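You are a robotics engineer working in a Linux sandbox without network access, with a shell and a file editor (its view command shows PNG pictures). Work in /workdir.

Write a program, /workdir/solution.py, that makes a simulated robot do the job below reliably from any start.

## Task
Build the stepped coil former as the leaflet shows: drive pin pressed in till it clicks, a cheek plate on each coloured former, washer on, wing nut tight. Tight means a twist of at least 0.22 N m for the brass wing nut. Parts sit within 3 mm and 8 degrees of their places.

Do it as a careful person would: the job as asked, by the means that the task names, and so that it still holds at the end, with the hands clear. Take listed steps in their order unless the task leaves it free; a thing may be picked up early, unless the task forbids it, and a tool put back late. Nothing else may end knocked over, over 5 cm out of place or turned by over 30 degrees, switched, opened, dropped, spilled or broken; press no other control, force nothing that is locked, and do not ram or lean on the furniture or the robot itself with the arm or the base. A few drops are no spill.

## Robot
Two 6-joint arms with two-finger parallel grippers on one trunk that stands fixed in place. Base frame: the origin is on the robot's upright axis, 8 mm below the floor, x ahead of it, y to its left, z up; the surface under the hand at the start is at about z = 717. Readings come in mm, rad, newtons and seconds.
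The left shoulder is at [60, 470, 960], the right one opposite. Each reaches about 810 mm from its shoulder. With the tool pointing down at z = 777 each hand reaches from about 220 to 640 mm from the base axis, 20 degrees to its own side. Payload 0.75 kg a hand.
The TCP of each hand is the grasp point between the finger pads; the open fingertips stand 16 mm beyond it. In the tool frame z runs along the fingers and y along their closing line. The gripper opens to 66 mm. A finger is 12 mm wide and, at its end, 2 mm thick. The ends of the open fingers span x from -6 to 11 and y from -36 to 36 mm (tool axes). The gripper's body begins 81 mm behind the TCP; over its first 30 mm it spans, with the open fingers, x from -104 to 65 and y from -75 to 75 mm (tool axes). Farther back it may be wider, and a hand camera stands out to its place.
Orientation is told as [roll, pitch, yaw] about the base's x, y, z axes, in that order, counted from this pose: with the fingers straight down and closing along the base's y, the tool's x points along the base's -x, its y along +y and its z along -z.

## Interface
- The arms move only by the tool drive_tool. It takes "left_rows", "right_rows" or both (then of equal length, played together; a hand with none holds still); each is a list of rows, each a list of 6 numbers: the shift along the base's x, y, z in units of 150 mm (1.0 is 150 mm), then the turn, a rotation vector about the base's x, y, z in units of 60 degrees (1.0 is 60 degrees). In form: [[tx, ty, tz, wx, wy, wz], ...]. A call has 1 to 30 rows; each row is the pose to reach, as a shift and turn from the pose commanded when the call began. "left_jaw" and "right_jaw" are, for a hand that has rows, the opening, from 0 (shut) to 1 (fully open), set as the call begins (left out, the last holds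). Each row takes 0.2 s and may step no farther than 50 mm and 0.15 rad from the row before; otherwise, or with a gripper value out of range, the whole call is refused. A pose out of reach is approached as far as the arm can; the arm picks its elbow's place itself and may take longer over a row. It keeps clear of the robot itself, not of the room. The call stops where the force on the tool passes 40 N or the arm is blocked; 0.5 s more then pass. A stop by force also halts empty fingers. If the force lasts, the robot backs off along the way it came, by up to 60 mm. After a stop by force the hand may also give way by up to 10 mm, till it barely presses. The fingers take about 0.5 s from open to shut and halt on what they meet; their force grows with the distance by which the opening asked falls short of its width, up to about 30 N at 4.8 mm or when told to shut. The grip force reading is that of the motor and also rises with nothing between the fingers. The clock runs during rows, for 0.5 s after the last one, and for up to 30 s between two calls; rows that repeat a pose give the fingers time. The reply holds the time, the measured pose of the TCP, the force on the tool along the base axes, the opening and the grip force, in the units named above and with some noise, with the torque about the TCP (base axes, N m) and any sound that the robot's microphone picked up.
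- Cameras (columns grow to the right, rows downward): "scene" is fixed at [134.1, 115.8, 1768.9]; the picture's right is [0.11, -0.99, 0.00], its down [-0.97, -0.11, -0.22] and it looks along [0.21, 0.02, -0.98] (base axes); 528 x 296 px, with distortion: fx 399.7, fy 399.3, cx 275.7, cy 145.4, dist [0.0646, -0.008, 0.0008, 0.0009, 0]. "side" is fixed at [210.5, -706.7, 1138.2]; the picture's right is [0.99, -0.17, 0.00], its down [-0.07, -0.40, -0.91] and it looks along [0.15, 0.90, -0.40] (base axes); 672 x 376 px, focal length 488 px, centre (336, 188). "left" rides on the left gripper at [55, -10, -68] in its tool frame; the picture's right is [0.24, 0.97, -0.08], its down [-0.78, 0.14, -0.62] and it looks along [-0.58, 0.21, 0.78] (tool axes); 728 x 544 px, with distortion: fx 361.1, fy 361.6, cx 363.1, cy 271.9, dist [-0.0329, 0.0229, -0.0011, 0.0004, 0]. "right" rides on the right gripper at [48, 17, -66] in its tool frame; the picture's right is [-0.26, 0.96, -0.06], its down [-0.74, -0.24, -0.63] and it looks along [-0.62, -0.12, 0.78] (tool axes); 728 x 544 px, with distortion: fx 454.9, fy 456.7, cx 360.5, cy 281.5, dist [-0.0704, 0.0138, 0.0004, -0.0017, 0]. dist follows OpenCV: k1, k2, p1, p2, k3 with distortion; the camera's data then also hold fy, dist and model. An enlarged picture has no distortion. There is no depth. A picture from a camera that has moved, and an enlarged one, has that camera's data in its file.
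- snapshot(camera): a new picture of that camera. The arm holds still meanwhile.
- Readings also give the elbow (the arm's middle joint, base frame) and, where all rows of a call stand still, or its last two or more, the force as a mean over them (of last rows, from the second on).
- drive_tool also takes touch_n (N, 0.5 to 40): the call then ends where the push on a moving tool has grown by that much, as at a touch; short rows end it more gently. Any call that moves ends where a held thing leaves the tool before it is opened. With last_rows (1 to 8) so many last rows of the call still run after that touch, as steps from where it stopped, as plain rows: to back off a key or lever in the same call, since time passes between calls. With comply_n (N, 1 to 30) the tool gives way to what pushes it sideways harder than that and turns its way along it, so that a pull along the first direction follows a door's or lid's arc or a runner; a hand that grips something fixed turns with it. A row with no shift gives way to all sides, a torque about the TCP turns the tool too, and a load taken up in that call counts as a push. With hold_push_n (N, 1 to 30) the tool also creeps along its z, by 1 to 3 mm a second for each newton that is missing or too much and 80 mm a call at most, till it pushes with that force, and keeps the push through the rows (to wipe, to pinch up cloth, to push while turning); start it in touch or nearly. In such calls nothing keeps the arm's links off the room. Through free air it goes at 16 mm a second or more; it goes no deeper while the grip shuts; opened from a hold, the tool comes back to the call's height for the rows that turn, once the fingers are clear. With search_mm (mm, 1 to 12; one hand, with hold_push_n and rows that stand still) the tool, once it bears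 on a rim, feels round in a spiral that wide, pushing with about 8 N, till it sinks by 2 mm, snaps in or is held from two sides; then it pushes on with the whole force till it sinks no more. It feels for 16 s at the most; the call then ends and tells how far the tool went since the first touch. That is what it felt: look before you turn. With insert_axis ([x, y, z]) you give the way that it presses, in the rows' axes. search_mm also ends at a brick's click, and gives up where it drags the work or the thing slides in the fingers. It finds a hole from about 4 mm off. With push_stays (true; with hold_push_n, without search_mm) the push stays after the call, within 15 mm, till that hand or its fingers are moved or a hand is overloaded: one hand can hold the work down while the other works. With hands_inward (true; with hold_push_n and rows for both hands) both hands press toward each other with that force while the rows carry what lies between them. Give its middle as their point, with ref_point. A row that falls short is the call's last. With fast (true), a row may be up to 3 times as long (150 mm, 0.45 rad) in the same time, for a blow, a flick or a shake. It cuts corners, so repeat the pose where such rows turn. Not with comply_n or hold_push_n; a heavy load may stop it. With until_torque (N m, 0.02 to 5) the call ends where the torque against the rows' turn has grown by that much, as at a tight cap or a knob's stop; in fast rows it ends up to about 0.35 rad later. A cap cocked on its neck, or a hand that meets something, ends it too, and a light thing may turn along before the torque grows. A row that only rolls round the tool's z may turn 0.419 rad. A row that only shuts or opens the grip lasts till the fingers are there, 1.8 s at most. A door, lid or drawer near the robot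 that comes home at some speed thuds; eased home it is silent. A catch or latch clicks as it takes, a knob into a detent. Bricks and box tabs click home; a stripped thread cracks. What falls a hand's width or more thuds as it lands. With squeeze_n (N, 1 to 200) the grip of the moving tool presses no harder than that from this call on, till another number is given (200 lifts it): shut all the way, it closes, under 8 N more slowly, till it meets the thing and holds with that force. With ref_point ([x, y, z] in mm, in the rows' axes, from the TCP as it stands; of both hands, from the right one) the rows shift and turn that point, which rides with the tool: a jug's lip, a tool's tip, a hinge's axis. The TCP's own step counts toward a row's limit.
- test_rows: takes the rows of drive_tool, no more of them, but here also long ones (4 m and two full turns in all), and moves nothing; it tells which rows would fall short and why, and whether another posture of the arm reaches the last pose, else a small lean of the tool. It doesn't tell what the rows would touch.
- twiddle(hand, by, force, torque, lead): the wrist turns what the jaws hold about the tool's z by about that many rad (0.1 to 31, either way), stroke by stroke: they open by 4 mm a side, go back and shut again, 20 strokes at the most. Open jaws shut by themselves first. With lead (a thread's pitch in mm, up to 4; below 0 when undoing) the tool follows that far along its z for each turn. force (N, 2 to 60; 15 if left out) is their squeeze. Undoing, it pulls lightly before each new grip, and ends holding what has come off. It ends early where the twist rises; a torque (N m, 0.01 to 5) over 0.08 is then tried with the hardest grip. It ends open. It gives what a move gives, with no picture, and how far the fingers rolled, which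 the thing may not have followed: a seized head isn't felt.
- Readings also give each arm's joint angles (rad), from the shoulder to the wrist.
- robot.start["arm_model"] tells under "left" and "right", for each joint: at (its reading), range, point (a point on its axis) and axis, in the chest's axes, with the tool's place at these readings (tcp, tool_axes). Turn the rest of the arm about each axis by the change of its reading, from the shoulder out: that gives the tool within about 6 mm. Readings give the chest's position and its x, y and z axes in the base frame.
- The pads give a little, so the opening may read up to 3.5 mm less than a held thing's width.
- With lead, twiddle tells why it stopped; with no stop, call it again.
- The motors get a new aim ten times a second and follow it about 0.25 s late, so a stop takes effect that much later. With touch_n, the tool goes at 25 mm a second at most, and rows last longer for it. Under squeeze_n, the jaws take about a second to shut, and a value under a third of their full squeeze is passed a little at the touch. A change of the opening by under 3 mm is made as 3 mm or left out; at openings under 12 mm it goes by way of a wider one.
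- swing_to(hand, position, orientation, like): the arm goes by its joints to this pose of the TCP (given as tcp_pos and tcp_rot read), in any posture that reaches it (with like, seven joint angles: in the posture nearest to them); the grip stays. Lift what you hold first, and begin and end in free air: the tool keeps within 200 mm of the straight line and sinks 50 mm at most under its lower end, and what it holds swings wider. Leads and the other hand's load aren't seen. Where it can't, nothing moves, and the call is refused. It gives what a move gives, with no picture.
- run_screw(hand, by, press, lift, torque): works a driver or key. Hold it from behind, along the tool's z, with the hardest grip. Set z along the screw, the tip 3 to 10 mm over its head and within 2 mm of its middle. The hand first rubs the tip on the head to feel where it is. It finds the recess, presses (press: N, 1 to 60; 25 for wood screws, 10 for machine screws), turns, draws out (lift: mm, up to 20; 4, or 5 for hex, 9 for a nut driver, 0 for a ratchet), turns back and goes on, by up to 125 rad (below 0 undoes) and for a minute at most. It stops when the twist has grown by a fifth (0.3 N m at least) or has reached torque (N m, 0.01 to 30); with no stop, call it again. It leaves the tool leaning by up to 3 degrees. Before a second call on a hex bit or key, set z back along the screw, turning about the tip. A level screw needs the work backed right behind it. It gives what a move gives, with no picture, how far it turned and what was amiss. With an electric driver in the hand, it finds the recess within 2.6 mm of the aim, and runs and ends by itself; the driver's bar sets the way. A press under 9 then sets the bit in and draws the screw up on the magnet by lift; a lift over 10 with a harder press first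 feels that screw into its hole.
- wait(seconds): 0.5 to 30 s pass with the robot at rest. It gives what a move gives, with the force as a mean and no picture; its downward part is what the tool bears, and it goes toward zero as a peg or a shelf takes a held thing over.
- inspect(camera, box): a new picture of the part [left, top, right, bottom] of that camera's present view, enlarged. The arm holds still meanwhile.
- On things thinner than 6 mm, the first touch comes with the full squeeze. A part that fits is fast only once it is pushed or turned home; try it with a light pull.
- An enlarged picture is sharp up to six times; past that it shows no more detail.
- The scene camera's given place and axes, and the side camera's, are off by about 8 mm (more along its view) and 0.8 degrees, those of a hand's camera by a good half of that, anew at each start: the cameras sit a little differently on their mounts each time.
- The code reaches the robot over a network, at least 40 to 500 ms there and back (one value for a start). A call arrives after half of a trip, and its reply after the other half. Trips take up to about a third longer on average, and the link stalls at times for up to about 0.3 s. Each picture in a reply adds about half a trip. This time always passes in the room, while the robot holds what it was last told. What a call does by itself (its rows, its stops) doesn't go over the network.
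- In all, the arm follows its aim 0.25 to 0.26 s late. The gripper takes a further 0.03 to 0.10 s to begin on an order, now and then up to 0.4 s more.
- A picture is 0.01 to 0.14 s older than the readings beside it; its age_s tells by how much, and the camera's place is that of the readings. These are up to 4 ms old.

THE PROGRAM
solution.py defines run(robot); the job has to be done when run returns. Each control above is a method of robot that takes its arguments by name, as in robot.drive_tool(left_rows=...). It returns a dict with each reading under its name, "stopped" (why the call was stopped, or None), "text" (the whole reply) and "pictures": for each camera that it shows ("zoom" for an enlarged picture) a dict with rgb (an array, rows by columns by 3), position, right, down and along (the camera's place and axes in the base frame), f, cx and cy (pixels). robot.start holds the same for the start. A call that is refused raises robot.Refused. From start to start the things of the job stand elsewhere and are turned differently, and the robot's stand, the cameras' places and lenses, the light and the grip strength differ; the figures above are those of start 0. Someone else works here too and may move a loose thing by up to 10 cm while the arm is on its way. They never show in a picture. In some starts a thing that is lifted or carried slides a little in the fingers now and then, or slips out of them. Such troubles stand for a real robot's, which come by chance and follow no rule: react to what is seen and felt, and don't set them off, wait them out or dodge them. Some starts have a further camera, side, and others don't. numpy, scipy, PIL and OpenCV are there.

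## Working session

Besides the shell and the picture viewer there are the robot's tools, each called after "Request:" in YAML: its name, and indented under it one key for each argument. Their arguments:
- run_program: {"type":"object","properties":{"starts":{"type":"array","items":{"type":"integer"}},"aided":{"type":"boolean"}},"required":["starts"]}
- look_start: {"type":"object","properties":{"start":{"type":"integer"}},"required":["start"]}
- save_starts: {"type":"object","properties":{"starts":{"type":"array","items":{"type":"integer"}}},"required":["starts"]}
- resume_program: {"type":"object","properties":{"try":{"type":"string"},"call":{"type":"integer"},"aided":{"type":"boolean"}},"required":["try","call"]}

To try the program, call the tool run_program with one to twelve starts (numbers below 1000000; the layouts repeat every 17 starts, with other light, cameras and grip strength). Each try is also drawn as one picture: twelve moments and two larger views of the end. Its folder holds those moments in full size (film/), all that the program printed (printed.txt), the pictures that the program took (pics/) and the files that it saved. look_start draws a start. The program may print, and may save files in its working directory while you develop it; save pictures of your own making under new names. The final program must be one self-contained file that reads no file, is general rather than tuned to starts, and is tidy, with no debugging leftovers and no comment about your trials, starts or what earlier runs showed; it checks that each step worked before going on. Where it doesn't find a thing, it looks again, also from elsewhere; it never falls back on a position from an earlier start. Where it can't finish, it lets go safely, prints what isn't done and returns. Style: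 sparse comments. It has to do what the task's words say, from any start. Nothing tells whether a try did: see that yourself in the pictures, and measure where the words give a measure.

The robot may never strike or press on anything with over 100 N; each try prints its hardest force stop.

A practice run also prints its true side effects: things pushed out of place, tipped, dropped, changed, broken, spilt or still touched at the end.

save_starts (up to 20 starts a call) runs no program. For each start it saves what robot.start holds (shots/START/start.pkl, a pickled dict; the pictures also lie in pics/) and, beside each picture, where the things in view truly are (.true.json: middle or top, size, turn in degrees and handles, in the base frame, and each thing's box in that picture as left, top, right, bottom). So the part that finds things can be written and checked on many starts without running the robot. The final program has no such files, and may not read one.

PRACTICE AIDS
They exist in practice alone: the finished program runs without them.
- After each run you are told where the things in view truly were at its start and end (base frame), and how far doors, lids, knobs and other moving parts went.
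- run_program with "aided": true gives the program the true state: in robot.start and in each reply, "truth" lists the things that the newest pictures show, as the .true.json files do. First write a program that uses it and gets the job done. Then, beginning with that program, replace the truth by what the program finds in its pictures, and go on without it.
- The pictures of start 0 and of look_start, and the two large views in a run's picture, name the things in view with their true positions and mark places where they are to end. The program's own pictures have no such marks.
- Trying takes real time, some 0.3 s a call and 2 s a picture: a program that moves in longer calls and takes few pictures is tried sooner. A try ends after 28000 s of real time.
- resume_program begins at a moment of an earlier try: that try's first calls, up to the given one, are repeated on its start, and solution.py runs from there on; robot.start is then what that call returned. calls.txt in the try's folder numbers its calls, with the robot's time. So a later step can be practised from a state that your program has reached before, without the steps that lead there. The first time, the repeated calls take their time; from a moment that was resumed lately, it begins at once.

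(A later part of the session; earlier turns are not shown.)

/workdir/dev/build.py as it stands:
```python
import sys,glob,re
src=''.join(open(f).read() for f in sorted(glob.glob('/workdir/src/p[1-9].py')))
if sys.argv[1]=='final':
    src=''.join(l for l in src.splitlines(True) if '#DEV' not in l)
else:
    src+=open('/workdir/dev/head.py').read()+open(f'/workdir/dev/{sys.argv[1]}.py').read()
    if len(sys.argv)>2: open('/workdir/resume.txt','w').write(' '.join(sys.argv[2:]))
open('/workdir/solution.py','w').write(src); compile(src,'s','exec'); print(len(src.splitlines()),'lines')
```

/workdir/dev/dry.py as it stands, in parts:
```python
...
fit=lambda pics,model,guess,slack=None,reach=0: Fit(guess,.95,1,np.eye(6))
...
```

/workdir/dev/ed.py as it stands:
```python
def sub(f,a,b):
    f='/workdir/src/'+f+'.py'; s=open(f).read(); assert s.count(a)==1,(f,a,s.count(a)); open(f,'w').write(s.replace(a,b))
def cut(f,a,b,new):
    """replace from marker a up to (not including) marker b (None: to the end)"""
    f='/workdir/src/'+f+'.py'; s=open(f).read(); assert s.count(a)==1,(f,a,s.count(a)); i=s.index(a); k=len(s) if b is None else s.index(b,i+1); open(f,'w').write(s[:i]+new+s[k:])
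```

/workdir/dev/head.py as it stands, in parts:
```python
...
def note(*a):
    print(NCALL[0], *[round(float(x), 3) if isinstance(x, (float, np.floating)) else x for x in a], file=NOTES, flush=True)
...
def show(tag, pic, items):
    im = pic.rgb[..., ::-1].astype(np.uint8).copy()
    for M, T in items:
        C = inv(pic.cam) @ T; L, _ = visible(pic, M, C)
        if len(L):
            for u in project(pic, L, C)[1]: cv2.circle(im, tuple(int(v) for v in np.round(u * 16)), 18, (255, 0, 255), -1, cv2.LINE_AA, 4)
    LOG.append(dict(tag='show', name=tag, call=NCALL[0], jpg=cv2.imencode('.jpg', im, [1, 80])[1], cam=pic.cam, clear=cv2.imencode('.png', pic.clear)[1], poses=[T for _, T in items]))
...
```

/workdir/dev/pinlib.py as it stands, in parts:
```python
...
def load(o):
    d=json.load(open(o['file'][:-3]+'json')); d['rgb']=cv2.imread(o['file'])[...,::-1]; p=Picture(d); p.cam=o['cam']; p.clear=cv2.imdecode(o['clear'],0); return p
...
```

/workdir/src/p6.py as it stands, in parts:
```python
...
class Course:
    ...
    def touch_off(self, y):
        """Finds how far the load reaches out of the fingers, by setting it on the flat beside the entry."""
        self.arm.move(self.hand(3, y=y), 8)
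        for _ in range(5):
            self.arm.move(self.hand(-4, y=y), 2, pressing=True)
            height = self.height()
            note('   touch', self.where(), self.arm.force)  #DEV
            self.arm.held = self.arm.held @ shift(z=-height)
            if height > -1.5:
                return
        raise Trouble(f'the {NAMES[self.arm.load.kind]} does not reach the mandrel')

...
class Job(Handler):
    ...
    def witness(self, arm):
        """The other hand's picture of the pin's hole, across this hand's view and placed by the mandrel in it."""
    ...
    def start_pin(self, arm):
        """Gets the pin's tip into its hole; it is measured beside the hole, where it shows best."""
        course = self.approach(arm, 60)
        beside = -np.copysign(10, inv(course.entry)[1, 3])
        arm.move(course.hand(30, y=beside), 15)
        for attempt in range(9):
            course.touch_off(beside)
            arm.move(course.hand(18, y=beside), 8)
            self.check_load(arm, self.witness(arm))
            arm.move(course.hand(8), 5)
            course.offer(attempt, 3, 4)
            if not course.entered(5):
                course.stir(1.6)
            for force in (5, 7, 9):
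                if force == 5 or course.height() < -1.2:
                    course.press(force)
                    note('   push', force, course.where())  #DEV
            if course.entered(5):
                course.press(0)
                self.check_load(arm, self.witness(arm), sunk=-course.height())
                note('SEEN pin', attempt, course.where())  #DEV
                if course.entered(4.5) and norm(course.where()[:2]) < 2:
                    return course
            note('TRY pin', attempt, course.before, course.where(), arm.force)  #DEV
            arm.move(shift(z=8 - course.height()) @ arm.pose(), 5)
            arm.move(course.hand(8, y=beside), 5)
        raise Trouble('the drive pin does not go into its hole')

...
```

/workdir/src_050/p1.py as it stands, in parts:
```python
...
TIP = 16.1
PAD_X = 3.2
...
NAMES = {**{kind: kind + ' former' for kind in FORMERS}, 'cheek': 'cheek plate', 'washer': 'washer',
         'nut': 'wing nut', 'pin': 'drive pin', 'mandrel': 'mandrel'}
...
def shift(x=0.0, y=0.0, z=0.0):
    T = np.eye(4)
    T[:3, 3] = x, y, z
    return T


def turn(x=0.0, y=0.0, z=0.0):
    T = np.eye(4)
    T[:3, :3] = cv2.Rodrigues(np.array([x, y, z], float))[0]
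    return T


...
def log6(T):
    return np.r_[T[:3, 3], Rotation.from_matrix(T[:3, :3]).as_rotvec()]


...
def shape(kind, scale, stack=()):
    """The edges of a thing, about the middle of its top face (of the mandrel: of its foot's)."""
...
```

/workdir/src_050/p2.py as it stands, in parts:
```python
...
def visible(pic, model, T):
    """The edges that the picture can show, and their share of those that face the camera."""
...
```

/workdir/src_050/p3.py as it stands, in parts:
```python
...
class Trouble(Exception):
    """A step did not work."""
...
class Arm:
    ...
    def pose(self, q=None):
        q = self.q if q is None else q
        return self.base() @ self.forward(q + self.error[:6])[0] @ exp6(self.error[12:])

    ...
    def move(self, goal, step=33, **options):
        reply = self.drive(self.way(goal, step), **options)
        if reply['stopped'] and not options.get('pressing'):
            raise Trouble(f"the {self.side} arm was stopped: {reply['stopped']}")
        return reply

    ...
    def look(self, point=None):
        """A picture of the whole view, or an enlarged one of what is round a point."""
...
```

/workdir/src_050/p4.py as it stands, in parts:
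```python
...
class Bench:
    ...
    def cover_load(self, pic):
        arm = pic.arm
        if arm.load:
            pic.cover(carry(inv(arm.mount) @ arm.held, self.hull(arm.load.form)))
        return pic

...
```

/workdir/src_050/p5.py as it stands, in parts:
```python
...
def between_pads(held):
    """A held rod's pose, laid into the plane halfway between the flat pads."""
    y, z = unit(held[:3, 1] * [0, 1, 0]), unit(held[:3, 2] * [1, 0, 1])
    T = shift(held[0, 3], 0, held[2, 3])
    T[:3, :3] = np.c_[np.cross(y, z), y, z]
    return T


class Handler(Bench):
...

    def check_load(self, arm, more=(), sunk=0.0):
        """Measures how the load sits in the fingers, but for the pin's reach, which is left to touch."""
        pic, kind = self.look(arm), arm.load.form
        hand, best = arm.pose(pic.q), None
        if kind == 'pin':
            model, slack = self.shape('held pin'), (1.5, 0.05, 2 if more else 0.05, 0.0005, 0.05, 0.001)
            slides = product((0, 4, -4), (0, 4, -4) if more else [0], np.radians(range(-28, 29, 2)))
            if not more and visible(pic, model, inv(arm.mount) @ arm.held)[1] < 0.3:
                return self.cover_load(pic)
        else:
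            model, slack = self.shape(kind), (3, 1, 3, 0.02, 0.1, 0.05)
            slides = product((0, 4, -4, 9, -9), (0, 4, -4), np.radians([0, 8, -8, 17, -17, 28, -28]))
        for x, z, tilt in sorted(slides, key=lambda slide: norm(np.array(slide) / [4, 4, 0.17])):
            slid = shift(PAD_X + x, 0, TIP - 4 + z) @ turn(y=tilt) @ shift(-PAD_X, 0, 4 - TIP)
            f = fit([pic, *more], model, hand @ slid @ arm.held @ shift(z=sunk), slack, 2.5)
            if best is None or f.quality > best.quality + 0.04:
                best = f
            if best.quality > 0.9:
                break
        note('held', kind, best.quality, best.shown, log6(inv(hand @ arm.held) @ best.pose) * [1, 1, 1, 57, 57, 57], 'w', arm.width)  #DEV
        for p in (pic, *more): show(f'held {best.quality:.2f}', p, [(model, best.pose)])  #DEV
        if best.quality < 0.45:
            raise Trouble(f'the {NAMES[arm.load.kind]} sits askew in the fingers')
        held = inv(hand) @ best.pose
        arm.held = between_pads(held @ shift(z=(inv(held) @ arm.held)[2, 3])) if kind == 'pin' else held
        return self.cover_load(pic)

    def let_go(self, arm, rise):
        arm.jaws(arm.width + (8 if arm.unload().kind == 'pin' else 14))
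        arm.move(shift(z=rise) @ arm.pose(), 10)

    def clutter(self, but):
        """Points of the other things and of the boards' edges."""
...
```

View /workdir/v/m1.png

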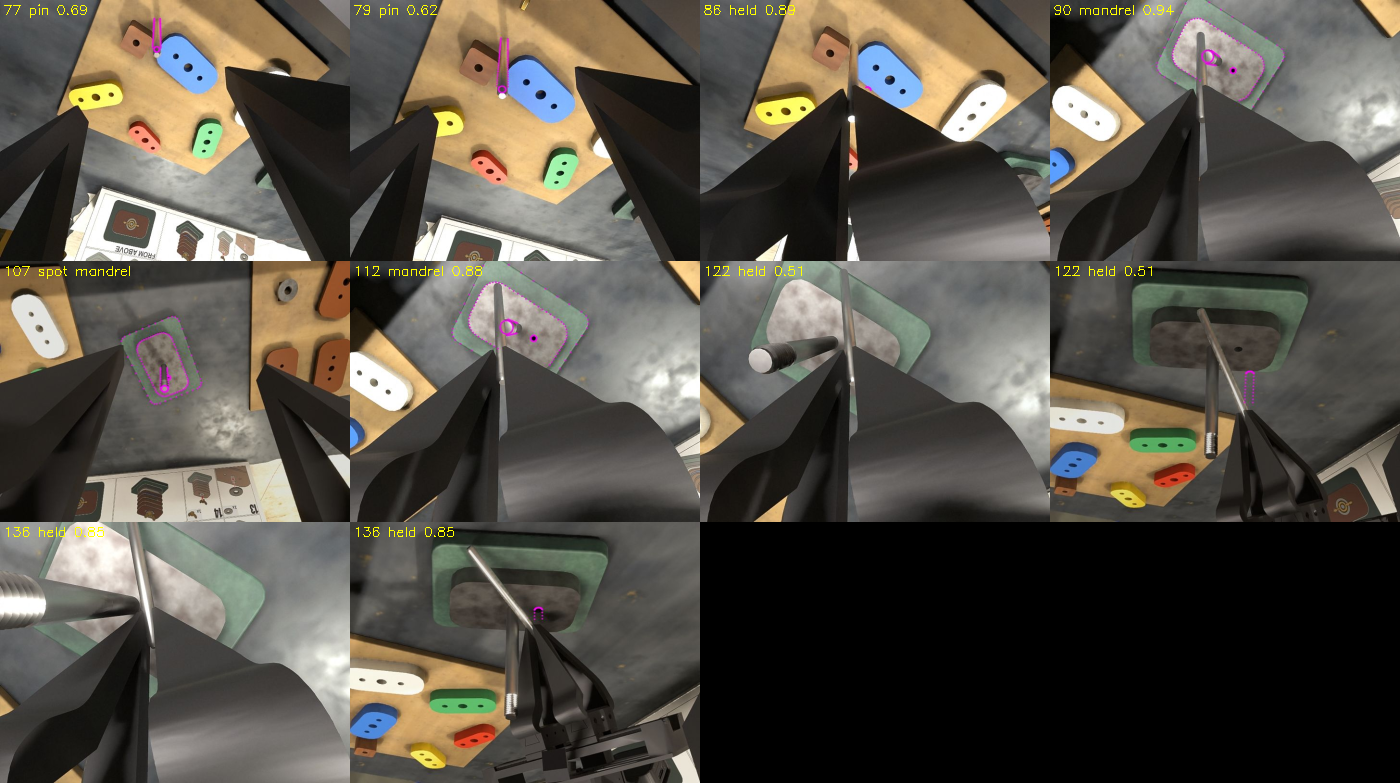

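```bash
cd /workdir && sed -n '/^def visible/,$p' src/p2.py; grep -n -A12 "def cover_load" src/p4.py
```

```text
def visible(pic, model, T):
    """The edges that the picture can show, and their share of those that face the camera."""
    points, uv, _ = project(pic, model.lines, T)
    eye, own, walls = at(inv(T)), carry(inv(T), points), model.lines[:, 6:9]
    facing = (np.sum(walls * unit(eye - own), 1) * pic.f > 5 * points[:, 2]) | ~walls.any(1)
    facing &= ~hidden(own, eye, model.solids)
    shown = facing & pic.shows(uv) & (points[:, 2] > 15)
    return model.lines[shown], shown.sum() / max(facing.sum(), 1)


def edge_peaks(pic, uv, normals, reach):
    """Offsets of the three strongest edges across each point, and how far each is trusted."""
    steps = np.arange(-reach - 2, reach + 2.1)
    along = np.c_[-normals[:, 1], normals[:, 0]][:, None]
    across = uv[:, None] + steps[None, :, None] * normals[:, None]
    strips = [pic.sample(across + k * along) for k in (-3, -1.5, 0, 1.5, 3)]
    profile = np.mean(strips, 0)
    slope = norm(profile[:, 2:] - profile[:, :-2], axis=2) / 2
    slope -= 0.08 * norm(strips[4] + strips[3] - strips[1] - strips[0], axis=2)[:, 1:-1]
    a, b, c = slope[:, :-2], slope[:, 1:-1], slope[:, 2:]
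    gain = 116 * (profile[:, 2:-2].mean(2) + 0.004) ** -0.55
    power = np.where((b >= a) & (b > c) & pic.shows(across[:, 2:-2]), b * gain, 0)
    offset = steps[2:-2] + np.clip(0.5 * (a - c) / np.minimum(a - 2 * b + c, -1e-9), -0.5, 0.5)
    best = np.argsort(-power, 1)[:, :3]
    offset, power = np.take_along_axis(offset, best, 1), np.take_along_axis(power, best, 1)
    return offset, np.clip((power - 1.5) / 3, 0, 1) * (0.3 + 0.7 * power / (np.abs(power[:, :1]) + 1e-6))


def fit(pics, model, guess, slack=FREE, reach=4.0):
    """Moves a shape onto the edges within reach; slack tells how far each of its axes may stray."""
    T, prior = guess.copy(), np.diag(np.array(slack, float) ** -2)
    for span in (reach, reach / 2, reach / 4, 0):
        targets, shown = [], 0
        for pic in pics:
            view = inv(pic.cam)
            lines, share = visible(pic, model, view @ T)
            if len(lines) > 8:
                points, uv, normals = project(pic, lines, view @ T)
                pixels = int(np.clip(span * pic.f / points[:, 2].mean(), 3, 60))
                targets.append((pic, view, lines, uv, normals, pixels, *edge_peaks(pic, uv, normals, pixels)))
                shown = max(shown, share)
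        if not targets:
            return Fit(T, 0.0, 0.0, prior)
        for narrow in (2, 3, 4, 6):
            info, pull, hits = np.zeros((6, 6)), np.zeros(6), []
            for pic, view, lines, uv0, normals, pixels, offset, trust in targets:
                C, sigma = view @ T, max(pixels / narrow, 0.7)
                points, uv, _ = project(pic, lines, C)
                miss = offset - np.sum((uv - uv0) * normals, 1)[:, None]
                weight = trust / (1 + (miss / sigma) ** 2) ** 2
                pick = np.arange(len(miss)), np.argmax(weight, 1)
                miss, weight = miss[pick], weight[pick]
                g = np.c_[normals, -np.sum(normals * points[:, :2], 1) / points[:, 2]] * pic.f / points[:, 2:]
                J = np.c_[g @ C[:3, :3], np.cross(points - at(C), g) @ C[:3, :3]]
                info += J.T @ (J * weight[:, None]) / sigma ** 2
                pull += J.T @ (weight * miss) / sigma ** 2
                hits.append((np.abs(miss) < 1.2) & (weight > 0.01))
            T = T @ exp6(np.linalg.solve(info + prior, pull - prior @ log6(inv(guess) @ T)))
    return Fit(T, np.concatenate(hits).mean(), shown, info)


def edge_maps(pic, xs, ys, z):
    """The picture laid on a level plane, as edge strengths in 12 directions."""
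    points = carry(inv(pic.cam), np.stack([*np.meshgrid(xs, ys), np.full((len(ys), len(xs)), z)], -1))
    uv = pic.pixels(points)
    blur = 0.35 * pic.f * (xs[1] - xs[0]) / max(pic.cam[2, 3] - z, 50)
    image = pic.sample(uv, cv2.GaussianBlur(pic.rgb, (0, 0), max(blur, 0.6)))
    valid = cv2.erode((pic.shows(uv) & (points[..., 2] > 20)).astype(np.uint8), np.ones((3, 3)))
    gx, gy = cv2.Sobel(image, -1, 1, 0) / 8, cv2.Sobel(image, -1, 0, 1) / 8
    xx, yy, xy = (gx * gx).sum(2), (gy * gy).sum(2), (gx * gy).sum(2)
    power, maps = valid * (xx + yy) / (xx + yy + 50), []
    for angle in np.arange(12) * PI / 6:
        match = 0.5 + 0.5 * ((xx - yy) * float(np.cos(angle)) + 2 * xy * float(np.sin(angle))) / (xx + yy + 1e-3)
        spread = cv2.dilate(power * np.square(match * match), np.ones((2, 2)))
        maps.append(cv2.GaussianBlur(spread, (0, 0), 0.7))
    return maps


def scan(pic, models, middle, half, step=2.0, count=3, period=PI):
    """For each shape, the level poses about middle at which its top edges fit the picture best."""
    pad = int(max(norm(m.lines[:, :2], axis=1).max() for m in models) / step) + 3
    n = int(half / step)
    grid = np.arange(-n - pad, n + pad + 1) * step
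    xs, ys, size = grid + middle[0], grid + middle[1], 2 * n + 1
    maps, results = {}, []
    for model in models:
        lines = model.lines
        upper = (np.abs(lines[:, 5]) < 0.9) & ~lines[:, 6:9].any(1)
        lines = lines[upper & ~hidden(lines[:, :3], 1e5 * UP, model.solids)][::2]
        heights = 3 * np.round(lines[:, 2] / 3)
        for z in set(heights) - set(maps):
            maps[z] = edge_maps(pic, xs, ys, middle[2] + z)
        turns = max(int(period * norm(lines[:, :2], axis=1).max() / (1.8 * step)), 1)
        best, best_yaw = np.zeros((2, size, size), np.float32)
        for yaw in np.arange(turns) * period / turns:
            cells = np.round(carry(turn(z=yaw), lines[:, :3])[:, :2] / step + 0.5).astype(int) + pad
            ways = np.round((np.arctan2(lines[:, 4], lines[:, 3]) + yaw) * 12 / PI + 6).astype(int) % 12
            score = np.zeros((size, size), np.float32)
            for (x, y), way, z in zip(cells, ways, heights):
                score += maps[z][way][y:y + size, x:x + size]
            best_yaw[score > best] = yaw
            np.maximum(best, score, out=best)
        found = []
        for _ in range(count):
            y, x = np.unravel_index(np.argmax(best), best.shape)
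            if best[y, x] > 0.25 * len(lines):
                found.append(shift(xs[x + pad], ys[y + pad], middle[2]) @ turn(z=best_yaw[y, x]))
            cv2.circle(best, (int(x), int(y)), int(14 / step), 0, -1)
        results.append(found)
    return results


def scan_upright(pics, radius, length, middle, half, count=6):
    """Poses about middle, the height of its top, at which the pictures agree on a standing rod."""
    grid = np.arange(-half, half + 0.1, 1.0)
    xs, ys = np.meshgrid(grid + middle[0], grid + middle[1])
    votes, voters = np.zeros((2, *xs.shape), np.float32)
    for pic in pics:
        view = inv(pic.cam)
        rows, columns = np.indices(pic.clear.shape)
        upright = unit(pic.f * view[:2, 2] - (np.dstack([columns, rows]) - pic.centre) * view[2, 2])
        across = np.float32(upright[..., ::-1] * [1, -1])
        soft = cv2.GaussianBlur(pic.rgb, (0, 0), 0.9)
        gx, gy = cv2.Sobel(soft, -1, 1, 0) / 8, cv2.Sobel(soft, -1, 0, 1) / 8
        power = np.sum((gx * across[..., :1] + gy * across[..., 1:]) ** 2, 2)
        other = np.sum(gx * gx + gy * gy, 2) - power
        strength = cv2.dilate(power / (power + 12 * other + 12), np.ones((3, 3)))
        for z in middle[2] - np.linspace(0.05, 0.95, 10) * length:
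            points = carry(view, np.dstack([xs, ys, np.full_like(xs, z)]))
            uv = pic.pixels(points)
            side = pic.sample(uv, across) * radius * pic.f / np.maximum(points[..., 2:], 20)
            shown = pic.shows(uv) & (points[..., 2] > 20)
            votes += shown * np.sqrt(pic.sample(uv + side, strength) * pic.sample(uv - side, strength))
            voters += shown
    score, found = votes / (voters + 8), []
    for _ in range(count):
        y, x = np.unravel_index(np.argmax(score), score.shape)
        found.append(shift(xs[y, x], ys[y, x], middle[2]))
        cv2.circle(score, (int(x), int(y)), 10, 0, -1)
    return found


def gleam(pics, start, end, radius):
    """How much a stretch looks like a bare rod: a grey streak between darker rims, and none past its ends."""
    parts, score, count = np.linspace(-0.2, 1.2, 57), 0, 0
    own = np.abs(parts - 0.5) < 0.5
    for pic in pics:
        points = carry(inv(pic.cam), start + np.outer(parts, end - start))
        across = radius * unit(np.cross(points[-1] - points[0], points))
        uv = pic.pixels(points + np.linspace(-1, 1, 11)[:, None, None] * across)
        rgb, shown = pic.sample(uv, pic.rgb), pic.shows(uv).all(0)
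        light = rgb.mean(2)
        middle = np.where(rgb.min(2) > 0.7 * rgb.max(2), light, 0)[2:-2].max(0)
        streak = shown & (middle > 1.25 * np.maximum(light[:3].min(0), light[-3:].min(0)) + 8)
        score, count = score + streak[own].sum() - streak[~own].sum(), count + shown[own].sum()
    return score / max(count, 70)


def scan_lying(pic, radius, length, middle, half, count=4):
    """Level poses about middle that lie along thin bright streaks."""
    streaks, size = copy(pic), int(2 * radius * pic.f / norm(at(pic.cam) - middle)) + 1
    streaks.rgb = np.dstack([cv2.morphologyEx(pic.rgb.min(2), cv2.MORPH_TOPHAT, np.ones((size, size)))] * 3)
    sides = Shape(np.vstack([line((-length / 2, y, 0), (length / 2, y, 0), 32) for y in (-1.5, 1.5)]), [])
    return scan(streaks, [sides], middle, half, 1.25, count)[0]
89:    def cover_load(self, pic):
90-        arm = pic.arm
91-        if arm.load:
92-            pic.cover(carry(inv(arm.mount) @ arm.held, self.hull(arm.load.form)))
93-        return pic
94-
95-    def viewpoint(self, arm, place, roll, distance=270, sway=0.0, tilts=(0.3, 0.1, -0.1, -0.35)):
96-        """A pose from which the hand's camera looks down on a place, as steeply as the arm allows."""
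97-        spot = at(arm.mount) + distance * unit([-0.42, -arm.mount[1, 3] / 83, 1])
98-        yaw = np.arctan2(place[1] - arm.shoulder[1], place[0] - arm.shoulder[0]) + roll
99-        for tilt, short in product(tilts, (0, 0.12)):
100-            x, y = place[:2] + short * (arm.shoulder[:2] - place[:2])
101-            T = shift(x, y, self.table + 20) @ turn(z=yaw) @ turn(sway, tilt) @ DOWNWARD @ shift(*-spot)
```

```bash
cd /workdir/runs && python3 - <<'E'
import glob,re,numpy as np
own,wit=[],[]
for f in sorted(glob.glob('04[4-9]_*/notes.txt')+glob.glob('05*_*/notes.txt')):
    prev=''
    for l in open(f):
        if 'held pin' in l:
            w=l.split(); v=[float(x) for x in re.findall(r'-?\d+\.\d*',l[l.index('['):l.index(']')])]
            (wit if 'witness' in prev else own).append((f[:12],int(w[0]),float(w[3]),float(w[4]),v[0],v[4]))
        if 'settle' not in l: prev=l
for n,L in (('own',own),('wit',wit)):
    L=[x for x in L if not x[0].startswith('058_start86')]
    print(n,len(L),'shown',np.percentile([x[3] for x in L],[0,5,10,25,50,90]).round(2),'q',np.percentile([x[2] for x in L],[0,5,10,25,50,90]).round(2))
    for x in L:
        if x[3]<0.36 or x[2]<0.62 or abs(x[5])>6: print('  ',x)
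E
```

```text
own 84 shown [0.08 0.12 0.18 0.43 0.65 0.78] q [0.19 0.46 0.59 0.77 0.86 0.99]
   ('044_start26/', 61, 0.804, 0.637, -1.02, -8.23)
   ('044_start30/', 70, 0.768, 0.7, 0.4, -9.06)
   ('044_start33/', 96, 0.891, 0.575, -3.65, -11.65)
   ('044_start33/', 108, 0.911, 0.7, -1.24, 11.55)
   ('044_start33/', 131, 0.8, 0.688, -1.6, -7.58)
   ('045_start30/', 98, 0.818, 0.822, 1.33, -6.23)
   ('047_start33/', 153, 0.508, 0.625, 48.4, -16.84)
   ('047_start33/', 157, 0.75, 0.118, -39.42, 15.3)
   ('047_start33/', 172, 0.448, 1.0, 57.4, -24.15)
   ('047_start33/', 179, 0.448, 1.0, 57.39, -24.16)
   ('047_start33/', 185, 0.556, 0.176, 2.3, -0.55)
   ('049_start1/n', 163, 0.417, 0.117, 1.46, 24.01)
   ('049_start1/n', 174, 0.778, 0.084, -1.73, -10.43)
   ('049_start1/n', 180, 0.889, 0.085, 1.55, 12.89)
   ('049_start12/', 276, 0.19, 0.206, 1.55, 23.89)
   ('049_start12/', 288, 0.556, 0.084, -1.73, -27.93)
   ('049_start12/', 294, 0.308, 0.123, 2.28, 4.34)
   ('049_start12/', 301, 0.5, 0.132, 2.73, 16.15)
   ('049_start14/', 677, 0.885, 0.245, 0.01, 1.73)
   ('049_start14/', 683, 0.87, 0.217, -2.49, -4.23)
   ('049_start3/n', 128, 0.8, 0.1, -0.09, -25.25)
   ('049_start3/n', 132, 0.912, 0.755, 0.02, 25.12)
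   ('058_start66/', 71, 0.958, 0.664, -3.23, -6.35)
wit 75 shown [0.57 0.61 0.63 0.66 0.69 0.76] q [0.35 0.63 0.68 0.74 0.82 0.93]
   ('044_start27/', 76, 0.913, 0.688, -0.48, 8.51)
   ('044_start30/', 80, 0.796, 0.6, -0.11, 7.97)
   ('045_start2/n', 262, 0.703, 0.701, 0.87, 9.5)
   ('047_start33/', 144, 0.347, 0.694, 5.34, -1.38)
   ('047_start33/', 163, 0.38, 1.0, 17.07, -5.95)
   ('049_start5/n', 331, 0.524, 0.698, 1.31, -1.8)
   ('049_start8/n', 116, 0.597, 0.679, -0.26, -0.67)
```

```bash
cd /workdir/dev && python3 - <<'E'
from ed import *
cut('p5','''    def check_load(self''','''    def let_go(self''','''    def check_load(self, arm, more=(), sunk=0.0):
        """Measures how the load sits in the fingers, but for the pin's reach, which is left to touch."""
        pic, kind = self.look(arm), arm.load.form
        hand, best, least_shown = arm.pose(pic.q), None, 0
        if kind == 'pin':
            model, slack = self.shape('held pin'), (1.5, 0.05, 2 if more else 0.05, 0.0005, 0.05, 0.001)
            depths, swing, least_shown = ((0, 4, -4), 50, 0.47) if more else ([0], 28, 0.3)
            slides = product((0, 4, -4), depths, np.radians(range(-swing, swing + 1, 2)))
            if not more and visible(pic, model, inv(arm.mount) @ arm.held)[1] < least_shown:
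                return self.cover_load(pic)
        else:
            model, slack = self.shape(kind), (3, 1, 3, 0.02, 0.1, 0.05)
            slides = product((0, 4, -4, 9, -9), (0, 4, -4), np.radians([0, 8, -8, 17, -17, 28, -28]))
        for x, z, tilt in sorted(slides, key=lambda slide: norm(np.array(slide) / [4, 4, 0.17])):
            slid = shift(PAD_X + x, 0, TIP - 4 + z) @ turn(y=tilt) @ shift(-PAD_X, 0, 4 - TIP)
            f = fit([pic, *more], model, hand @ slid @ arm.held @ shift(z=sunk), slack, 2.5)
            f = f._replace(quality=f.quality * (f.shown >= least_shown))
            if best is None or f.quality > best.quality + 0.04:
                best = f
            if best.quality > (0.9 if abs(tilt) < 0.55 else 0.6):
                break
        note('held', kind, best.quality, best.shown, log6(inv(hand @ arm.held) @ best.pose) * [1, 1, 1, 57, 57, 57], 'w', arm.width)  #DEV
        for p in (pic, *more): show(f'held {best.quality:.2f}', p, [(model, best.pose)])  #DEV
        if kind == 'pin' and not more and best.quality < 0.55:
            return self.cover_load(pic)
        if best.quality < 0.45:
            raise Trouble(f'the {NAMES[arm.load.kind]} sits askew in the fingers')
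        held = inv(hand) @ best.pose
        arm.held = between_pads(held @ shift(z=(inv(held) @ arm.held)[2, 3])) if kind == 'pin' else held
        return self.cover_load(pic)

''')
sub('p6','''        """Gets the pin's tip into its hole; it is measured beside the hole, where it shows best."""
''','''        """Gets the pin's tip into its hole; it is measured beside the hole, where it shows best."""
        def measure():
            arm.move(course.hand(18, y=beside), 8)
            self.check_load(arm, self.witness(arm))

''')
sub('p6','''            course.touch_off(beside)
            arm.move(course.hand(18, y=beside), 8)
            self.check_load(arm, self.witness(arm))
''','''            measure()
            course.touch_off(beside)
            measure()
''')
sub('p6','''            arm.move(course.hand(8, y=beside), 5)
''','')
sub('p6','''        self.arm.move(self.hand(3, y=y), 8)
''','''        self.arm.move(self.hand(10, y=y), 8)
        self.arm.move(self.hand(3, y=y), 5)
''')
E
cd /workdir && sed -n '/def start_pin/,/def start_on_post/p' src/p6.py; grep -n "^Fit" src/*.py; python3 dev/build.py full && timeout 500 python3 dev/dry.py 5 && python3 dev/build.py e15
```

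```text
    def start_pin(self, arm):
        """Gets the pin's tip into its hole; it is measured beside the hole, where it shows best."""
        def measure():
            arm.move(course.hand(18, y=beside), 8)
            self.check_load(arm, self.witness(arm))

        course = self.approach(arm, 60)
        beside = -np.copysign(10, inv(course.entry)[1, 3])
        arm.move(course.hand(30, y=beside), 15)
        for attempt in range(9):
            measure()
            course.touch_off(beside)
            measure()
            arm.move(course.hand(8), 5)
            course.offer(attempt, 3, 4)
            if not course.entered(5):
                course.stir(1.6)
            for force in (5, 7, 9):
                if force == 5 or course.height() < -1.2:
                    course.press(force)
                    note('   push', force, course.where())  #DEV
            if course.entered(5):
                course.press(0)
                self.check_load(arm, self.witness(arm), sunk=-course.height())
                note('SEEN pin', attempt, course.where())  #DEV
                if course.entered(4.5) and norm(course.where()[:2]) < 2:
                    return course
            note('TRY pin', attempt, course.before, course.where(), arm.force)  #DEV
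            arm.move(shift(z=8 - course.height()) @ arm.pose(), 5)
        raise Trouble('the drive pin does not go into its hole')

    def start_on_post(self, arm):
src/p2.py:5:Fit = namedtuple('Fit', 'pose quality shown info form', defaults=[None])
2002 lines
DONE
5 [574] [1041.5999999999988]
2002 lines
```

Request:
run_program:
  starts: [86,33,30,26,27,2]
  aided: true

```text
start 86: the program ran to its end; ended at 415 s after 167 calls; force stops 0; side effects: none; picture: runs/059_start86/film.png
truly, at the start (base frame, mm): mandrel foot middle [371.0, 20.0, 772.0], turned 25.0 degrees; white former middle [260.0, -163.0, 727.0], turned 10.0 degrees; brown cheek plate middle [364.0, 360.0, 732.0], turned 3.0 degrees; blue former middle [268.0, -267.0, 727.0], turned 78.0 degrees; brown cheek plate middle [368.0, 274.0, 732.0], turned 3.0 degrees; green former middle [347.0, -181.0, 727.0], turned 23.0 degrees; brown cheek plate middle [372.0, 188.0, 732.0], turned 3.0 degrees; yellow former middle [352.0, -341.0, 727.0], turned 130.0 degrees; brown cheek plate middle [240.0, 356.0, 732.0], turned 10.0 degrees; red former middle [386.0, -259.0, 727.0], turned 63.0 degrees; brown cheek plate middle [242.0, 264.0, 732.0], turned 167.0 degrees; wide washer middle [245.0, 182.0, 731.0], turned 111.0 degrees; drive pin middle [247.0, -316.0, 765.0], turned 88.0 degrees; brass wing nut middle [196.0, -320.0, 731.0], turned -179.0 degrees; former board middle [300.0, -247.0, 728.0], turned -92.0 degrees; cheek board middle [305.0, 271.0, 722.0], turned -87.0 degrees
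truly, at the end (base frame, mm): mandrel foot middle [334.0, 0.0, 772.0], turned 18.0 degrees; white former middle [260.0, -163.0, 727.0], turned 10.0 degrees; brown cheek plate middle [364.0, 360.0, 732.0], turned 3.0 degrees; blue former middle [268.0, -267.0, 727.0], turned 78.0 degrees; brown cheek plate middle [368.0, 274.0, 732.0], turned 3.0 degrees; green former middle [347.0, -181.0, 727.0], turned 23.0 degrees; brown cheek plate middle [372.0, 188.0, 732.0], turned 3.0 degrees; yellow former middle [352.0, -341.0, 727.0], turned 130.0 degrees; brown cheek plate middle [240.0, 356.0, 732.0], turned 10.0 degrees; red former middle [386.0, -259.0, 727.0], turned 63.0 degrees; brown cheek plate middle [242.0, 264.0, 732.0], turned 167.0 degrees; wide washer middle [245.0, 182.0, 731.0], turned 111.0 degrees; drive pin middle [352.0, 6.0, 772.0], turned -142.0 degrees; brass wing nut middle [196.0, -320.0, 731.0], turned -179.0 degrees; cheek board middle [305.0, 271.0, 722.0], turned -87.0 degrees; former board middle [300.0, -247.0, 728.0], turned -92.0 degrees
DONE

start 33: the program ran to its end; ended at 538 s after 198 calls; force stops 0; side effects: none; picture: runs/059_start33/film.png
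truly, at the start (base frame, mm): mandrel foot middle [384.0, 43.0, 766.0], turned -73.0 degrees; white former middle [347.0, -109.0, 718.0], turned -38.0 degrees; brown cheek plate middle [399.0, 389.0, 722.0], turned 1.0 degrees; blue former middle [269.0, -145.0, 718.0], turned 168.0 degrees; brown cheek plate middle [400.0, 298.0, 722.0], turned 1.0 degrees; green former middle [275.0, -228.0, 718.0], turned 94.0 degrees; brown cheek plate middle [401.0, 207.0, 722.0], turned 1.0 degrees; yellow former middle [412.0, -292.0, 718.0], turned 169.0 degrees; brown cheek plate middle [273.0, 389.0, 722.0], turned -2.0 degrees; red former middle [401.0, -193.0, 718.0], turned 72.0 degrees; brown cheek plate middle [281.0, 293.0, 722.0], turned 9.0 degrees; wide washer middle [278.0, 205.0, 722.0], turned 86.0 degrees; drive pin middle [322.0, -284.0, 758.0], turned 36.0 degrees; brass wing nut middle [295.0, -330.0, 723.0], turned 132.0 degrees; former board middle [336.0, -213.0, 719.0], turned -87.0 degrees; cheek board middle [339.0, 297.0, 712.0], turned -89.0 degrees
truly, at the end (base frame, mm): mandrel foot middle [329.0, 0.0, 766.0], turned -54.0 degrees; white former middle [346.0, -111.0, 718.0], turned -34.0 degrees; brown cheek plate middle [399.0, 389.0, 722.0], turned 1.0 degrees; blue former middle [269.0, -145.0, 718.0], turned 168.0 degrees; brown cheek plate middle [400.0, 298.0, 722.0], turned 1.0 degrees; green former middle [275.0, -228.0, 718.0], turned 94.0 degrees; brown cheek plate middle [401.0, 207.0, 722.0], turned 1.0 degrees; yellow former middle [412.0, -292.0, 718.0], turned 169.0 degrees; brown cheek plate middle [273.0, 389.0, 722.0], turned -2.0 degrees; red former middle [401.0, -193.0, 718.0], turned 72.0 degrees; brown cheek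 plate middle [281.0, 293.0, 722.0], turned 9.0 degrees; wide washer middle [278.0, 205.0, 722.0], turned 86.0 degrees; drive pin middle [340.0, -16.0, 766.0], turned 110.0 degrees; brass wing nut middle [295.0, -330.0, 723.0], turned 132.0 degrees; cheek board middle [339.0, 297.0, 712.0], turned -89.0 degrees; former board middle [336.0, -213.0, 719.0], turned -87.0 degrees
DONE

start 30: the program ran to its end; ended at 414 s after 170 calls; force stops 0; side effects: none; picture: runs/059_start30/film.png
truly, at the start (base frame, mm): mandrel foot middle [371.0, 163.0, 775.0], turned 122.0 degrees; white former middle [327.0, 18.0, 728.0], turned -153.0 degrees; brown cheek plate middle [339.0, 535.0, 732.0], turned 5.0 degrees; blue former middle [449.0, 24.0, 728.0], turned -180.0 degrees; brown cheek plate middle [346.0, 450.0, 732.0], turned 5.0 degrees; green former middle [399.0, -210.0, 725.0], turned -161.0 degrees; brown cheek plate middle [353.0, 366.0, 732.0], turned 5.0 degrees; yellow former middle [412.0, -137.0, 728.0], turned 107.0 degrees; brown cheek plate middle [224.0, 527.0, 732.0], turned 12.0 degrees; red former middle [410.0, -78.0, 728.0], turned 179.0 degrees; brown cheek plate middle [231.0, 440.0, 732.0], turned -10.0 degrees; wide washer middle [233.0, 356.0, 732.0], turned -95.0 degrees; drive pin middle [339.0, -171.0, 768.0], turned -96.0 degrees; brass wing nut middle [330.0, -66.0, 733.0], turned 79.0 degrees; former board middle [373.0, -61.0, 729.0], turned -91.0 degrees; cheek board middle [286.0, 446.0, 723.0], turned -85.0 degrees
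truly, at the end (base frame, mm): mandrel foot middle [299.0, 150.0, 775.0], turned 156.0 degrees; white former middle [327.0, 18.0, 728.0], turned -153.0 degrees; brown cheek plate middle [339.0, 535.0, 732.0], turned 5.0 degrees; blue former middle [449.0, 24.0, 728.0], turned -180.0 degrees; brown cheek plate middle [346.0, 450.0, 732.0], turned 5.0 degrees; green former middle [399.0, -210.0, 725.0], turned -161.0 degrees; brown cheek plate middle [353.0, 366.0, 732.0], turned 5.0 degrees; yellow former middle [412.0, -137.0, 728.0], turned 107.0 degrees; brown cheek plate middle [224.0, 527.0, 732.0], turned 12.0 degrees; red former middle [410.0, -78.0, 728.0], turned 179.0 degrees; brown cheek plate middle [231.0, 440.0, 732.0], turned -10.0 degrees; wide washer middle [233.0, 356.0, 732.0], turned -95.0 degrees; drive pin middle [281.0, 158.0, 776.0], turned 56.0 degrees; brass wing nut middle [330.0, -66.0, 733.0], turned 79.0 degrees; cheek board middle [286.0, 446.0, 723.0], turned -85.0 degrees; copper wire middle [584.0, 590.0, 723.0]
DONE

start 26: the program ran to its end; ended at 323 s after 135 calls; force stops 0; side effects: none; picture: runs/059_start26/film.png
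truly, at the start (base frame, mm): mandrel foot middle [435.0, 139.0, 764.0], turned 73.0 degrees; white former middle [429.0, -14.0, 717.0], turned -117.0 degrees; brown cheek plate middle [459.0, 524.0, 721.0], turned -12.0 degrees; blue former middle [318.0, 35.0, 717.0], turned -25.0 degrees; brown cheek plate middle [442.0, 442.0, 721.0], turned -12.0 degrees; green former middle [302.0, -43.0, 717.0], turned -13.0 degrees; brown cheek plate middle [425.0, 360.0, 721.0], turned -12.0 degrees; yellow former middle [346.0, -204.0, 717.0], turned 83.0 degrees; brown cheek plate middle [346.0, 548.0, 721.0], turned -12.0 degrees; red former middle [389.0, -91.0, 717.0], turned 96.0 degrees; brown cheek plate middle [329.0, 463.0, 721.0], turned 168.0 degrees; wide washer middle [309.0, 380.0, 721.0], turned -87.0 degrees; drive pin middle [292.0, -139.0, 757.0], turned 37.0 degrees; brass wing nut middle [259.0, -155.0, 722.0], turned 62.0 degrees; former board middle [353.0, -73.0, 718.0], turned -98.0 degrees; cheek board middle [385.0, 454.0, 711.0], turned -102.0 degrees
truly, at the end (base frame, mm): mandrel foot middle [435.0, 139.0, 764.0], turned 73.0 degrees; white former middle [429.0, -14.0, 717.0], turned -117.0 degrees; brown cheek plate middle [459.0, 524.0, 721.0], turned -12.0 degrees; blue former middle [318.0, 35.0, 717.0], turned -25.0 degrees; brown cheek plate middle [442.0, 442.0, 721.0], turned -12.0 degrees; green former middle [302.0, -43.0, 717.0], turned -13.0 degrees; brown cheek plate middle [425.0, 360.0, 721.0], turned -12.0 degrees; yellow former middle [346.0, -204.0, 717.0], turned 83.0 degrees; brown cheek plate middle [346.0, 548.0, 721.0], turned -12.0 degrees; red former middle [389.0, -91.0, 717.0], turned 96.0 degrees; brown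 cheek plate middle [329.0, 463.0, 721.0], turned 168.0 degrees; wide washer middle [309.0, 380.0, 721.0], turned -87.0 degrees; drive pin middle [440.0, 158.0, 765.0], turned -51.0 degrees; brass wing nut middle [259.0, -155.0, 722.0], turned 62.0 degrees; cheek board middle [385.0, 454.0, 711.0], turned -102.0 degrees; copper wire middle [675.0, 514.0, 711.0]
DONE

start 27: the program ran to its end; ended at 318 s after 136 calls; force stops 0; side effects: none; picture: runs/059_start27/film.png
truly, at the start (base frame, mm): mandrel foot middle [343.0, 194.0, 761.0], turned 127.0 degrees; white former middle [300.0, 43.0, 715.0], turned -175.0 degrees; brown cheek plate middle [360.0, 573.0, 720.0], turned -2.0 degrees; blue former middle [405.0, 39.0, 715.0], turned 145.0 degrees; brown cheek plate middle [357.0, 485.0, 720.0], turned -2.0 degrees; green former middle [342.0, -31.0, 715.0], turned 143.0 degrees; brown cheek plate middle [354.0, 398.0, 720.0], turned -2.0 degrees; yellow former middle [354.0, -125.0, 715.0], turned -75.0 degrees; brown cheek plate middle [232.0, 577.0, 720.0], turned -2.0 degrees; red former middle [406.0, -91.0, 715.0], turned -159.0 degrees; brown cheek plate middle [229.0, 495.0, 720.0], turned 173.0 degrees; wide washer middle [227.0, 402.0, 720.0], turned -111.0 degrees; drive pin middle [323.0, -147.0, 754.0], turned 40.0 degrees; brass wing nut middle [260.0, -98.0, 719.0], turned 119.0 degrees; former board middle [351.0, -38.0, 715.0], turned -91.0 degrees; cheek board middle [293.0, 487.0, 710.0], turned -92.0 degrees
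truly, at the end (base frame, mm): mandrel foot middle [343.0, 194.0, 761.0], turned 127.0 degrees; white former middle [300.0, 43.0, 715.0], turned -175.0 degrees; brown cheek plate middle [360.0, 573.0, 720.0], turned -2.0 degrees; blue former middle [405.0, 39.0, 715.0], turned 145.0 degrees; brown cheek plate middle [357.0, 485.0, 720.0], turned -2.0 degrees; green former middle [342.0, -31.0, 715.0], turned 143.0 degrees; brown cheek plate middle [354.0, 398.0, 720.0], turned -2.0 degrees; yellow former middle [354.0, -125.0, 715.0], turned -75.0 degrees; brown cheek plate middle [232.0, 577.0, 720.0], turned -2.0 degrees; red former middle [406.0, -91.0, 715.0], turned -159.0 degrees; brown cheek plate middle [229.0, 495.0, 720.0], turned 173.0 degrees; wide washer middle [227.0, 402.0, 720.0], turned -111.0 degrees; drive pin middle [331.0, 210.0, 762.0], turned -12.0 degrees; brass wing nut middle [260.0, -98.0, 719.0], turned 119.0 degrees; cheek board middle [293.0, 487.0, 710.0], turned -92.0 degrees; copper wire middle [560.0, 628.0, 709.0]
DONE

start 2: the program ran to its end; ended at 426 s after 170 calls; force stops 0; side effects: none; picture: runs/059_start2/film.png
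truly, at the start (base frame, mm): mandrel foot middle [431.0, 135.0, 766.0], turned -161.0 degrees; white former middle [309.0, -35.0, 721.0], turned -101.0 degrees; brown cheek plate middle [435.0, 495.0, 726.0], turned -8.0 degrees; blue former middle [425.0, -35.0, 721.0], turned 23.0 degrees; brown cheek plate middle [423.0, 411.0, 726.0], turned -8.0 degrees; green former middle [322.0, -131.0, 721.0], turned 87.0 degrees; brown cheek plate middle [411.0, 327.0, 726.0], turned -8.0 degrees; yellow former middle [360.0, -225.0, 721.0], turned -3.0 degrees; brown cheek plate middle [317.0, 515.0, 726.0], turned -5.0 degrees; red former middle [379.0, -111.0, 721.0], turned -122.0 degrees; brown cheek plate middle [304.0, 431.0, 726.0], turned 157.0 degrees; wide washer middle [293.0, 342.0, 726.0], turned -89.0 degrees; drive pin middle [308.0, -202.0, 759.0], turned 127.0 degrees; brass wing nut middle [280.0, -209.0, 725.0], turned 79.0 degrees; former board middle [344.0, -108.0, 722.0], turned -97.0 degrees; cheek board middle [365.0, 419.0, 716.0], turned -98.0 degrees
truly, at the end (base frame, mm): mandrel foot middle [299.0, 97.0, 766.0], turned -120.0 degrees; white former middle [309.0, -35.0, 721.0], turned -101.0 degrees; brown cheek plate middle [435.0, 495.0, 726.0], turned -8.0 degrees; blue former middle [425.0, -35.0, 721.0], turned 23.0 degrees; brown cheek plate middle [423.0, 411.0, 726.0], turned -8.0 degrees; green former middle [322.0, -131.0, 721.0], turned 87.0 degrees; brown cheek plate middle [411.0, 327.0, 726.0], turned -8.0 degrees; yellow former middle [360.0, -225.0, 721.0], turned -3.0 degrees; brown cheek plate middle [317.0, 515.0, 726.0], turned -5.0 degrees; red former middle [379.0, -111.0, 721.0], turned -122.0 degrees; brown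 cheek plate middle [304.0, 431.0, 726.0], turned 157.0 degrees; wide washer middle [293.0, 342.0, 726.0], turned -89.0 degrees; drive pin middle [290.0, 80.0, 766.0], turned -75.0 degrees; brass wing nut middle [280.0, -209.0, 725.0], turned 79.0 degrees; cheek board middle [365.0, 419.0, 716.0], turned -98.0 degrees; copper wire middle [665.0, 484.0, 716.0]
DONE
```

```bash
cd /workdir/runs && for d in 059_start*; do echo "== $d"; grep -E "held pin|touch|TRY|SEEN|TROUBLE" $d/notes.txt | cut -c1-100 | head -22; done
```

```text
== 059_start2
95 held pin 0.84 0.701 [ 0.21 -0.07  0.01 -0.03 -0.61 -0.  ] w 4.3
100 held pin 0.824 0.692 [ 1.81 -0.01 -0.07 -0.    1.2   0.  ] w 4.3
105 held pin 0.66 0.713 [-1.3  -0.05 -0.92 -0.02 -1.18 -0.  ] w 4.3
108    touch [ 4.18 -7.76  0.82] [1.1 3.5 5.8]
111 held pin 0.763 0.71 [ 0.23 -0.04 -0.21 -0.01  1.87 -0.  ] w 4.3
125 held pin 0.831 0.667 [-0.14  0.08  7.29  0.04 -1.86  0.  ] w 4.3
125 SEEN pin 0 [ 0.26 -0.75 -8.99]
== 059_start26
64 held pin 0.8 0.748 [-0.83  0.07  0.01  0.03 -0.85  0.  ] w 4.6
69 held pin 0.912 0.748 [-0.7   0.07  0.01  0.03 -0.53  0.  ] w 4.6
74 held pin 0.885 0.766 [-1.13  0.03  2.24  0.01  0.14 -0.  ] w 4.6
77    touch [-0.36 -8.44 -1.37] [ 2.1 -0.6  5. ]
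80 held pin 0.878 0.766 [ 0.19 -0.08  0.81 -0.04  0.14 -0.  ] w 4.6
92 held pin 0.953 0.748 [ 1.03 -0.08  8.47 -0.04  0.79 -0.  ] w 4.6
92 SEEN pin 0 [ 0.68  0.46 -8.74]
== 059_start27
61 held pin 0.712 0.486 [ 1.08  0.   -0.    0.01  2.66  0.  ] w 4.4
65 held pin 0.714 0.458 [-0.56  0.04  0.01  0.01  4.21  0.  ] w 4.4
71 held pin 0.705 0.704 [-1.87  0.05 -0.78  0.01 -5.45  0.  ] w 4.4
74    touch [  2.34 -10.15  -1.42] [-5.3  4.3 11.7]
77 held pin 0.937 0.692 [-0.04 -0.05  0.07 -0.02  0.46 -0.  ] w 4.4
91 held pin 0.833 0.648 [-0.09 -0.04  7.4  -0.02  0.6  -0.  ] w 4.4
91 SEEN pin 0 [-0.14  0.47 -8.39]
== 059_start30
87 held pin 0.727 0.822 [ 1.14 -0.02  0.01 -0.    1.25 -0.  ] w 4.3
92 held pin 0.659 0.822 [ 0.34  0.01  0.    0.01  0.26 -0.  ] w 4.3
97 held pin 0.713 0.822 [-3.51  0.05  0.82  0.02 -1.87 -0.  ] w 4.3
100    touch [-0.64 10.39 -0.93] [-1.9 -4.9  3.1]
103 held pin 0.707 0.822 [-0.01  0.04  0.16  0.02  0.6   0.  ] w 4.3
113 held pin 0.834 0.86 [ 0.27 -0.03  7.19 -0.01  0.79 -0.  ] w 4.3
113 SEEN pin 0 [-0.17  0.52 -8.41]
== 059_start33
52 TROUBLE the mandrel is not where it was
117 held pin 1.0 0.764 [ 0.21  0.03 -0.    0.02 -0.22  0.  ] w 4.6
121 held pin 0.924 0.752 [ 0.   -0.08  0.   -0.04  0.04 -0.  ] w 4.6
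127 held pin 0.922 0.752 [-0.36 -0.04  0.4  -0.02  0.1  -0.  ] w 4.6
130    touch [  0.34 -11.5   -0.14] [1.3 3.8 8.8]
133 held pin 0.884 0.762 [-0.2   0.05  0.69  0.01  0.06  0.  ] w 4.6
147 held pin 0.874 0.714 [-0.23  0.    8.94 -0.   -1.09  0.  ] w 4.6
147 SEEN pin 0 [ 1.13  0.06 -9.5 ]
== 059_start86
86 held pin 0.721 0.642 [ 2.87  0.   -0.    0.    0.92  0.  ] w 4.2
91 held pin 0.882 0.642 [-0.61 -0.06  0.01 -0.03 -1.77 -0.  ] w 4.2
97 held pin 0.95 0.682 [ 0.14 -0.01  1.81 -0.01  0.45  0.  ] w 4.2
100    touch [-0.27 -9.85 -2.26] [-4.4 -7.9  3.1]
101    touch [ -0.79 -12.28  -0.04] [-2.6 -3.2  2.4]
104 held pin 0.957 0.682 [0.16 0.11 0.37 0.05 0.17 0.  ] w 4.2
116 held pin 0.992 0.626 [ 0.33 -0.    7.61 -0.    0.76 -0.  ] w 4.2
116 SEEN pin 0 [-0.79  0.19 -9.02]
```

```bash
cd /workdir && cp -r src src_060 && python3 dev/build.py final && python3 dev/lint.py; awk 'length>120' solution.py | wc -l; grep -n -E "note\(|show\(|log\(|checkpoint|DEV|open\(" solution.py | head; cp solution.py final_060.py; diff final_052.py final_060.py
```

```text
1900 lines
unread attrs set()
undefined set()
dev attrs []
0
1295c1295
<         hand, best = arm.pose(pic.q), None
---
>         hand, best, least_shown = arm.pose(pic.q), None, 0
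1298,1299c1298,1300
<             slides = product((0, 4, -4), (0, 4, -4) if more else [0], np.radians(range(-28, 29, 2)))
<             if not more and visible(pic, model, inv(arm.mount) @ arm.held)[1] < 0.3:
---
>             depths, swing, least_shown = ((0, 4, -4), 50, 0.47) if more else ([0], 28, 0.3)
>             slides = product((0, 4, -4), depths, np.radians(range(-swing, swing + 1, 2)))
>             if not more and visible(pic, model, inv(arm.mount) @ arm.held)[1] < least_shown:
1306a1308
>             f = f._replace(quality=f.quality * (f.shown >= least_shown))
1309c1311
<             if best.quality > 0.9:
---
>             if best.quality > (0.9 if abs(tilt) < 0.55 else 0.6):
1310a1313,1314
>         if kind == 'pin' and not more and best.quality < 0.55:
>             return self.cover_load(pic)
1423a1428,1439
>     def touch_off(self, y):
>         """Finds how far the load reaches out of the fingers, by setting it on the flat beside the entry."""
>         self.arm.move(self.hand(10, y=y), 8)
>         self.arm.move(self.hand(3, y=y), 5)
>         for _ in range(5):
>             self.arm.move(self.hand(-4, y=y), 2, pressing=True)
>             height = self.height()
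>             self.arm.held = self.arm.held @ shift(z=-height)
>             if height > -1.5:
>                 return
>         raise Trouble(f'the {NAMES[self.arm.load.kind]} does not reach the mandrel')
> 
1677a1694,1697
>         def measure():
>             arm.move(course.hand(18, y=beside), 8)
>             self.check_load(arm, self.witness(arm))
> 
1682,1683c1702,1704
<             arm.move(course.hand(18, y=beside), 8)
<             self.check_load(arm, self.witness(arm))
---
>             measure()
>             course.touch_off(beside)
>             measure()
1686c1707
<             if not course.entered(5.5):
---
>             if not course.entered(5):
1689c1710
<                 if force == 5 or course.height() < -1.5:
---
>                 if force == 5 or course.height() < -1.2:
1691c1712
<             if course.entered(5.5):
---
>             if course.entered(5):
1694,1696c1715,1716
<             if course.entered(5):
<                 return course
<             arm.held = arm.held @ shift(z=-max(course.height() + 0.5, 0))
---
>                 if course.entered(4.5) and norm(course.where()[:2]) < 2:
>                     return course
```

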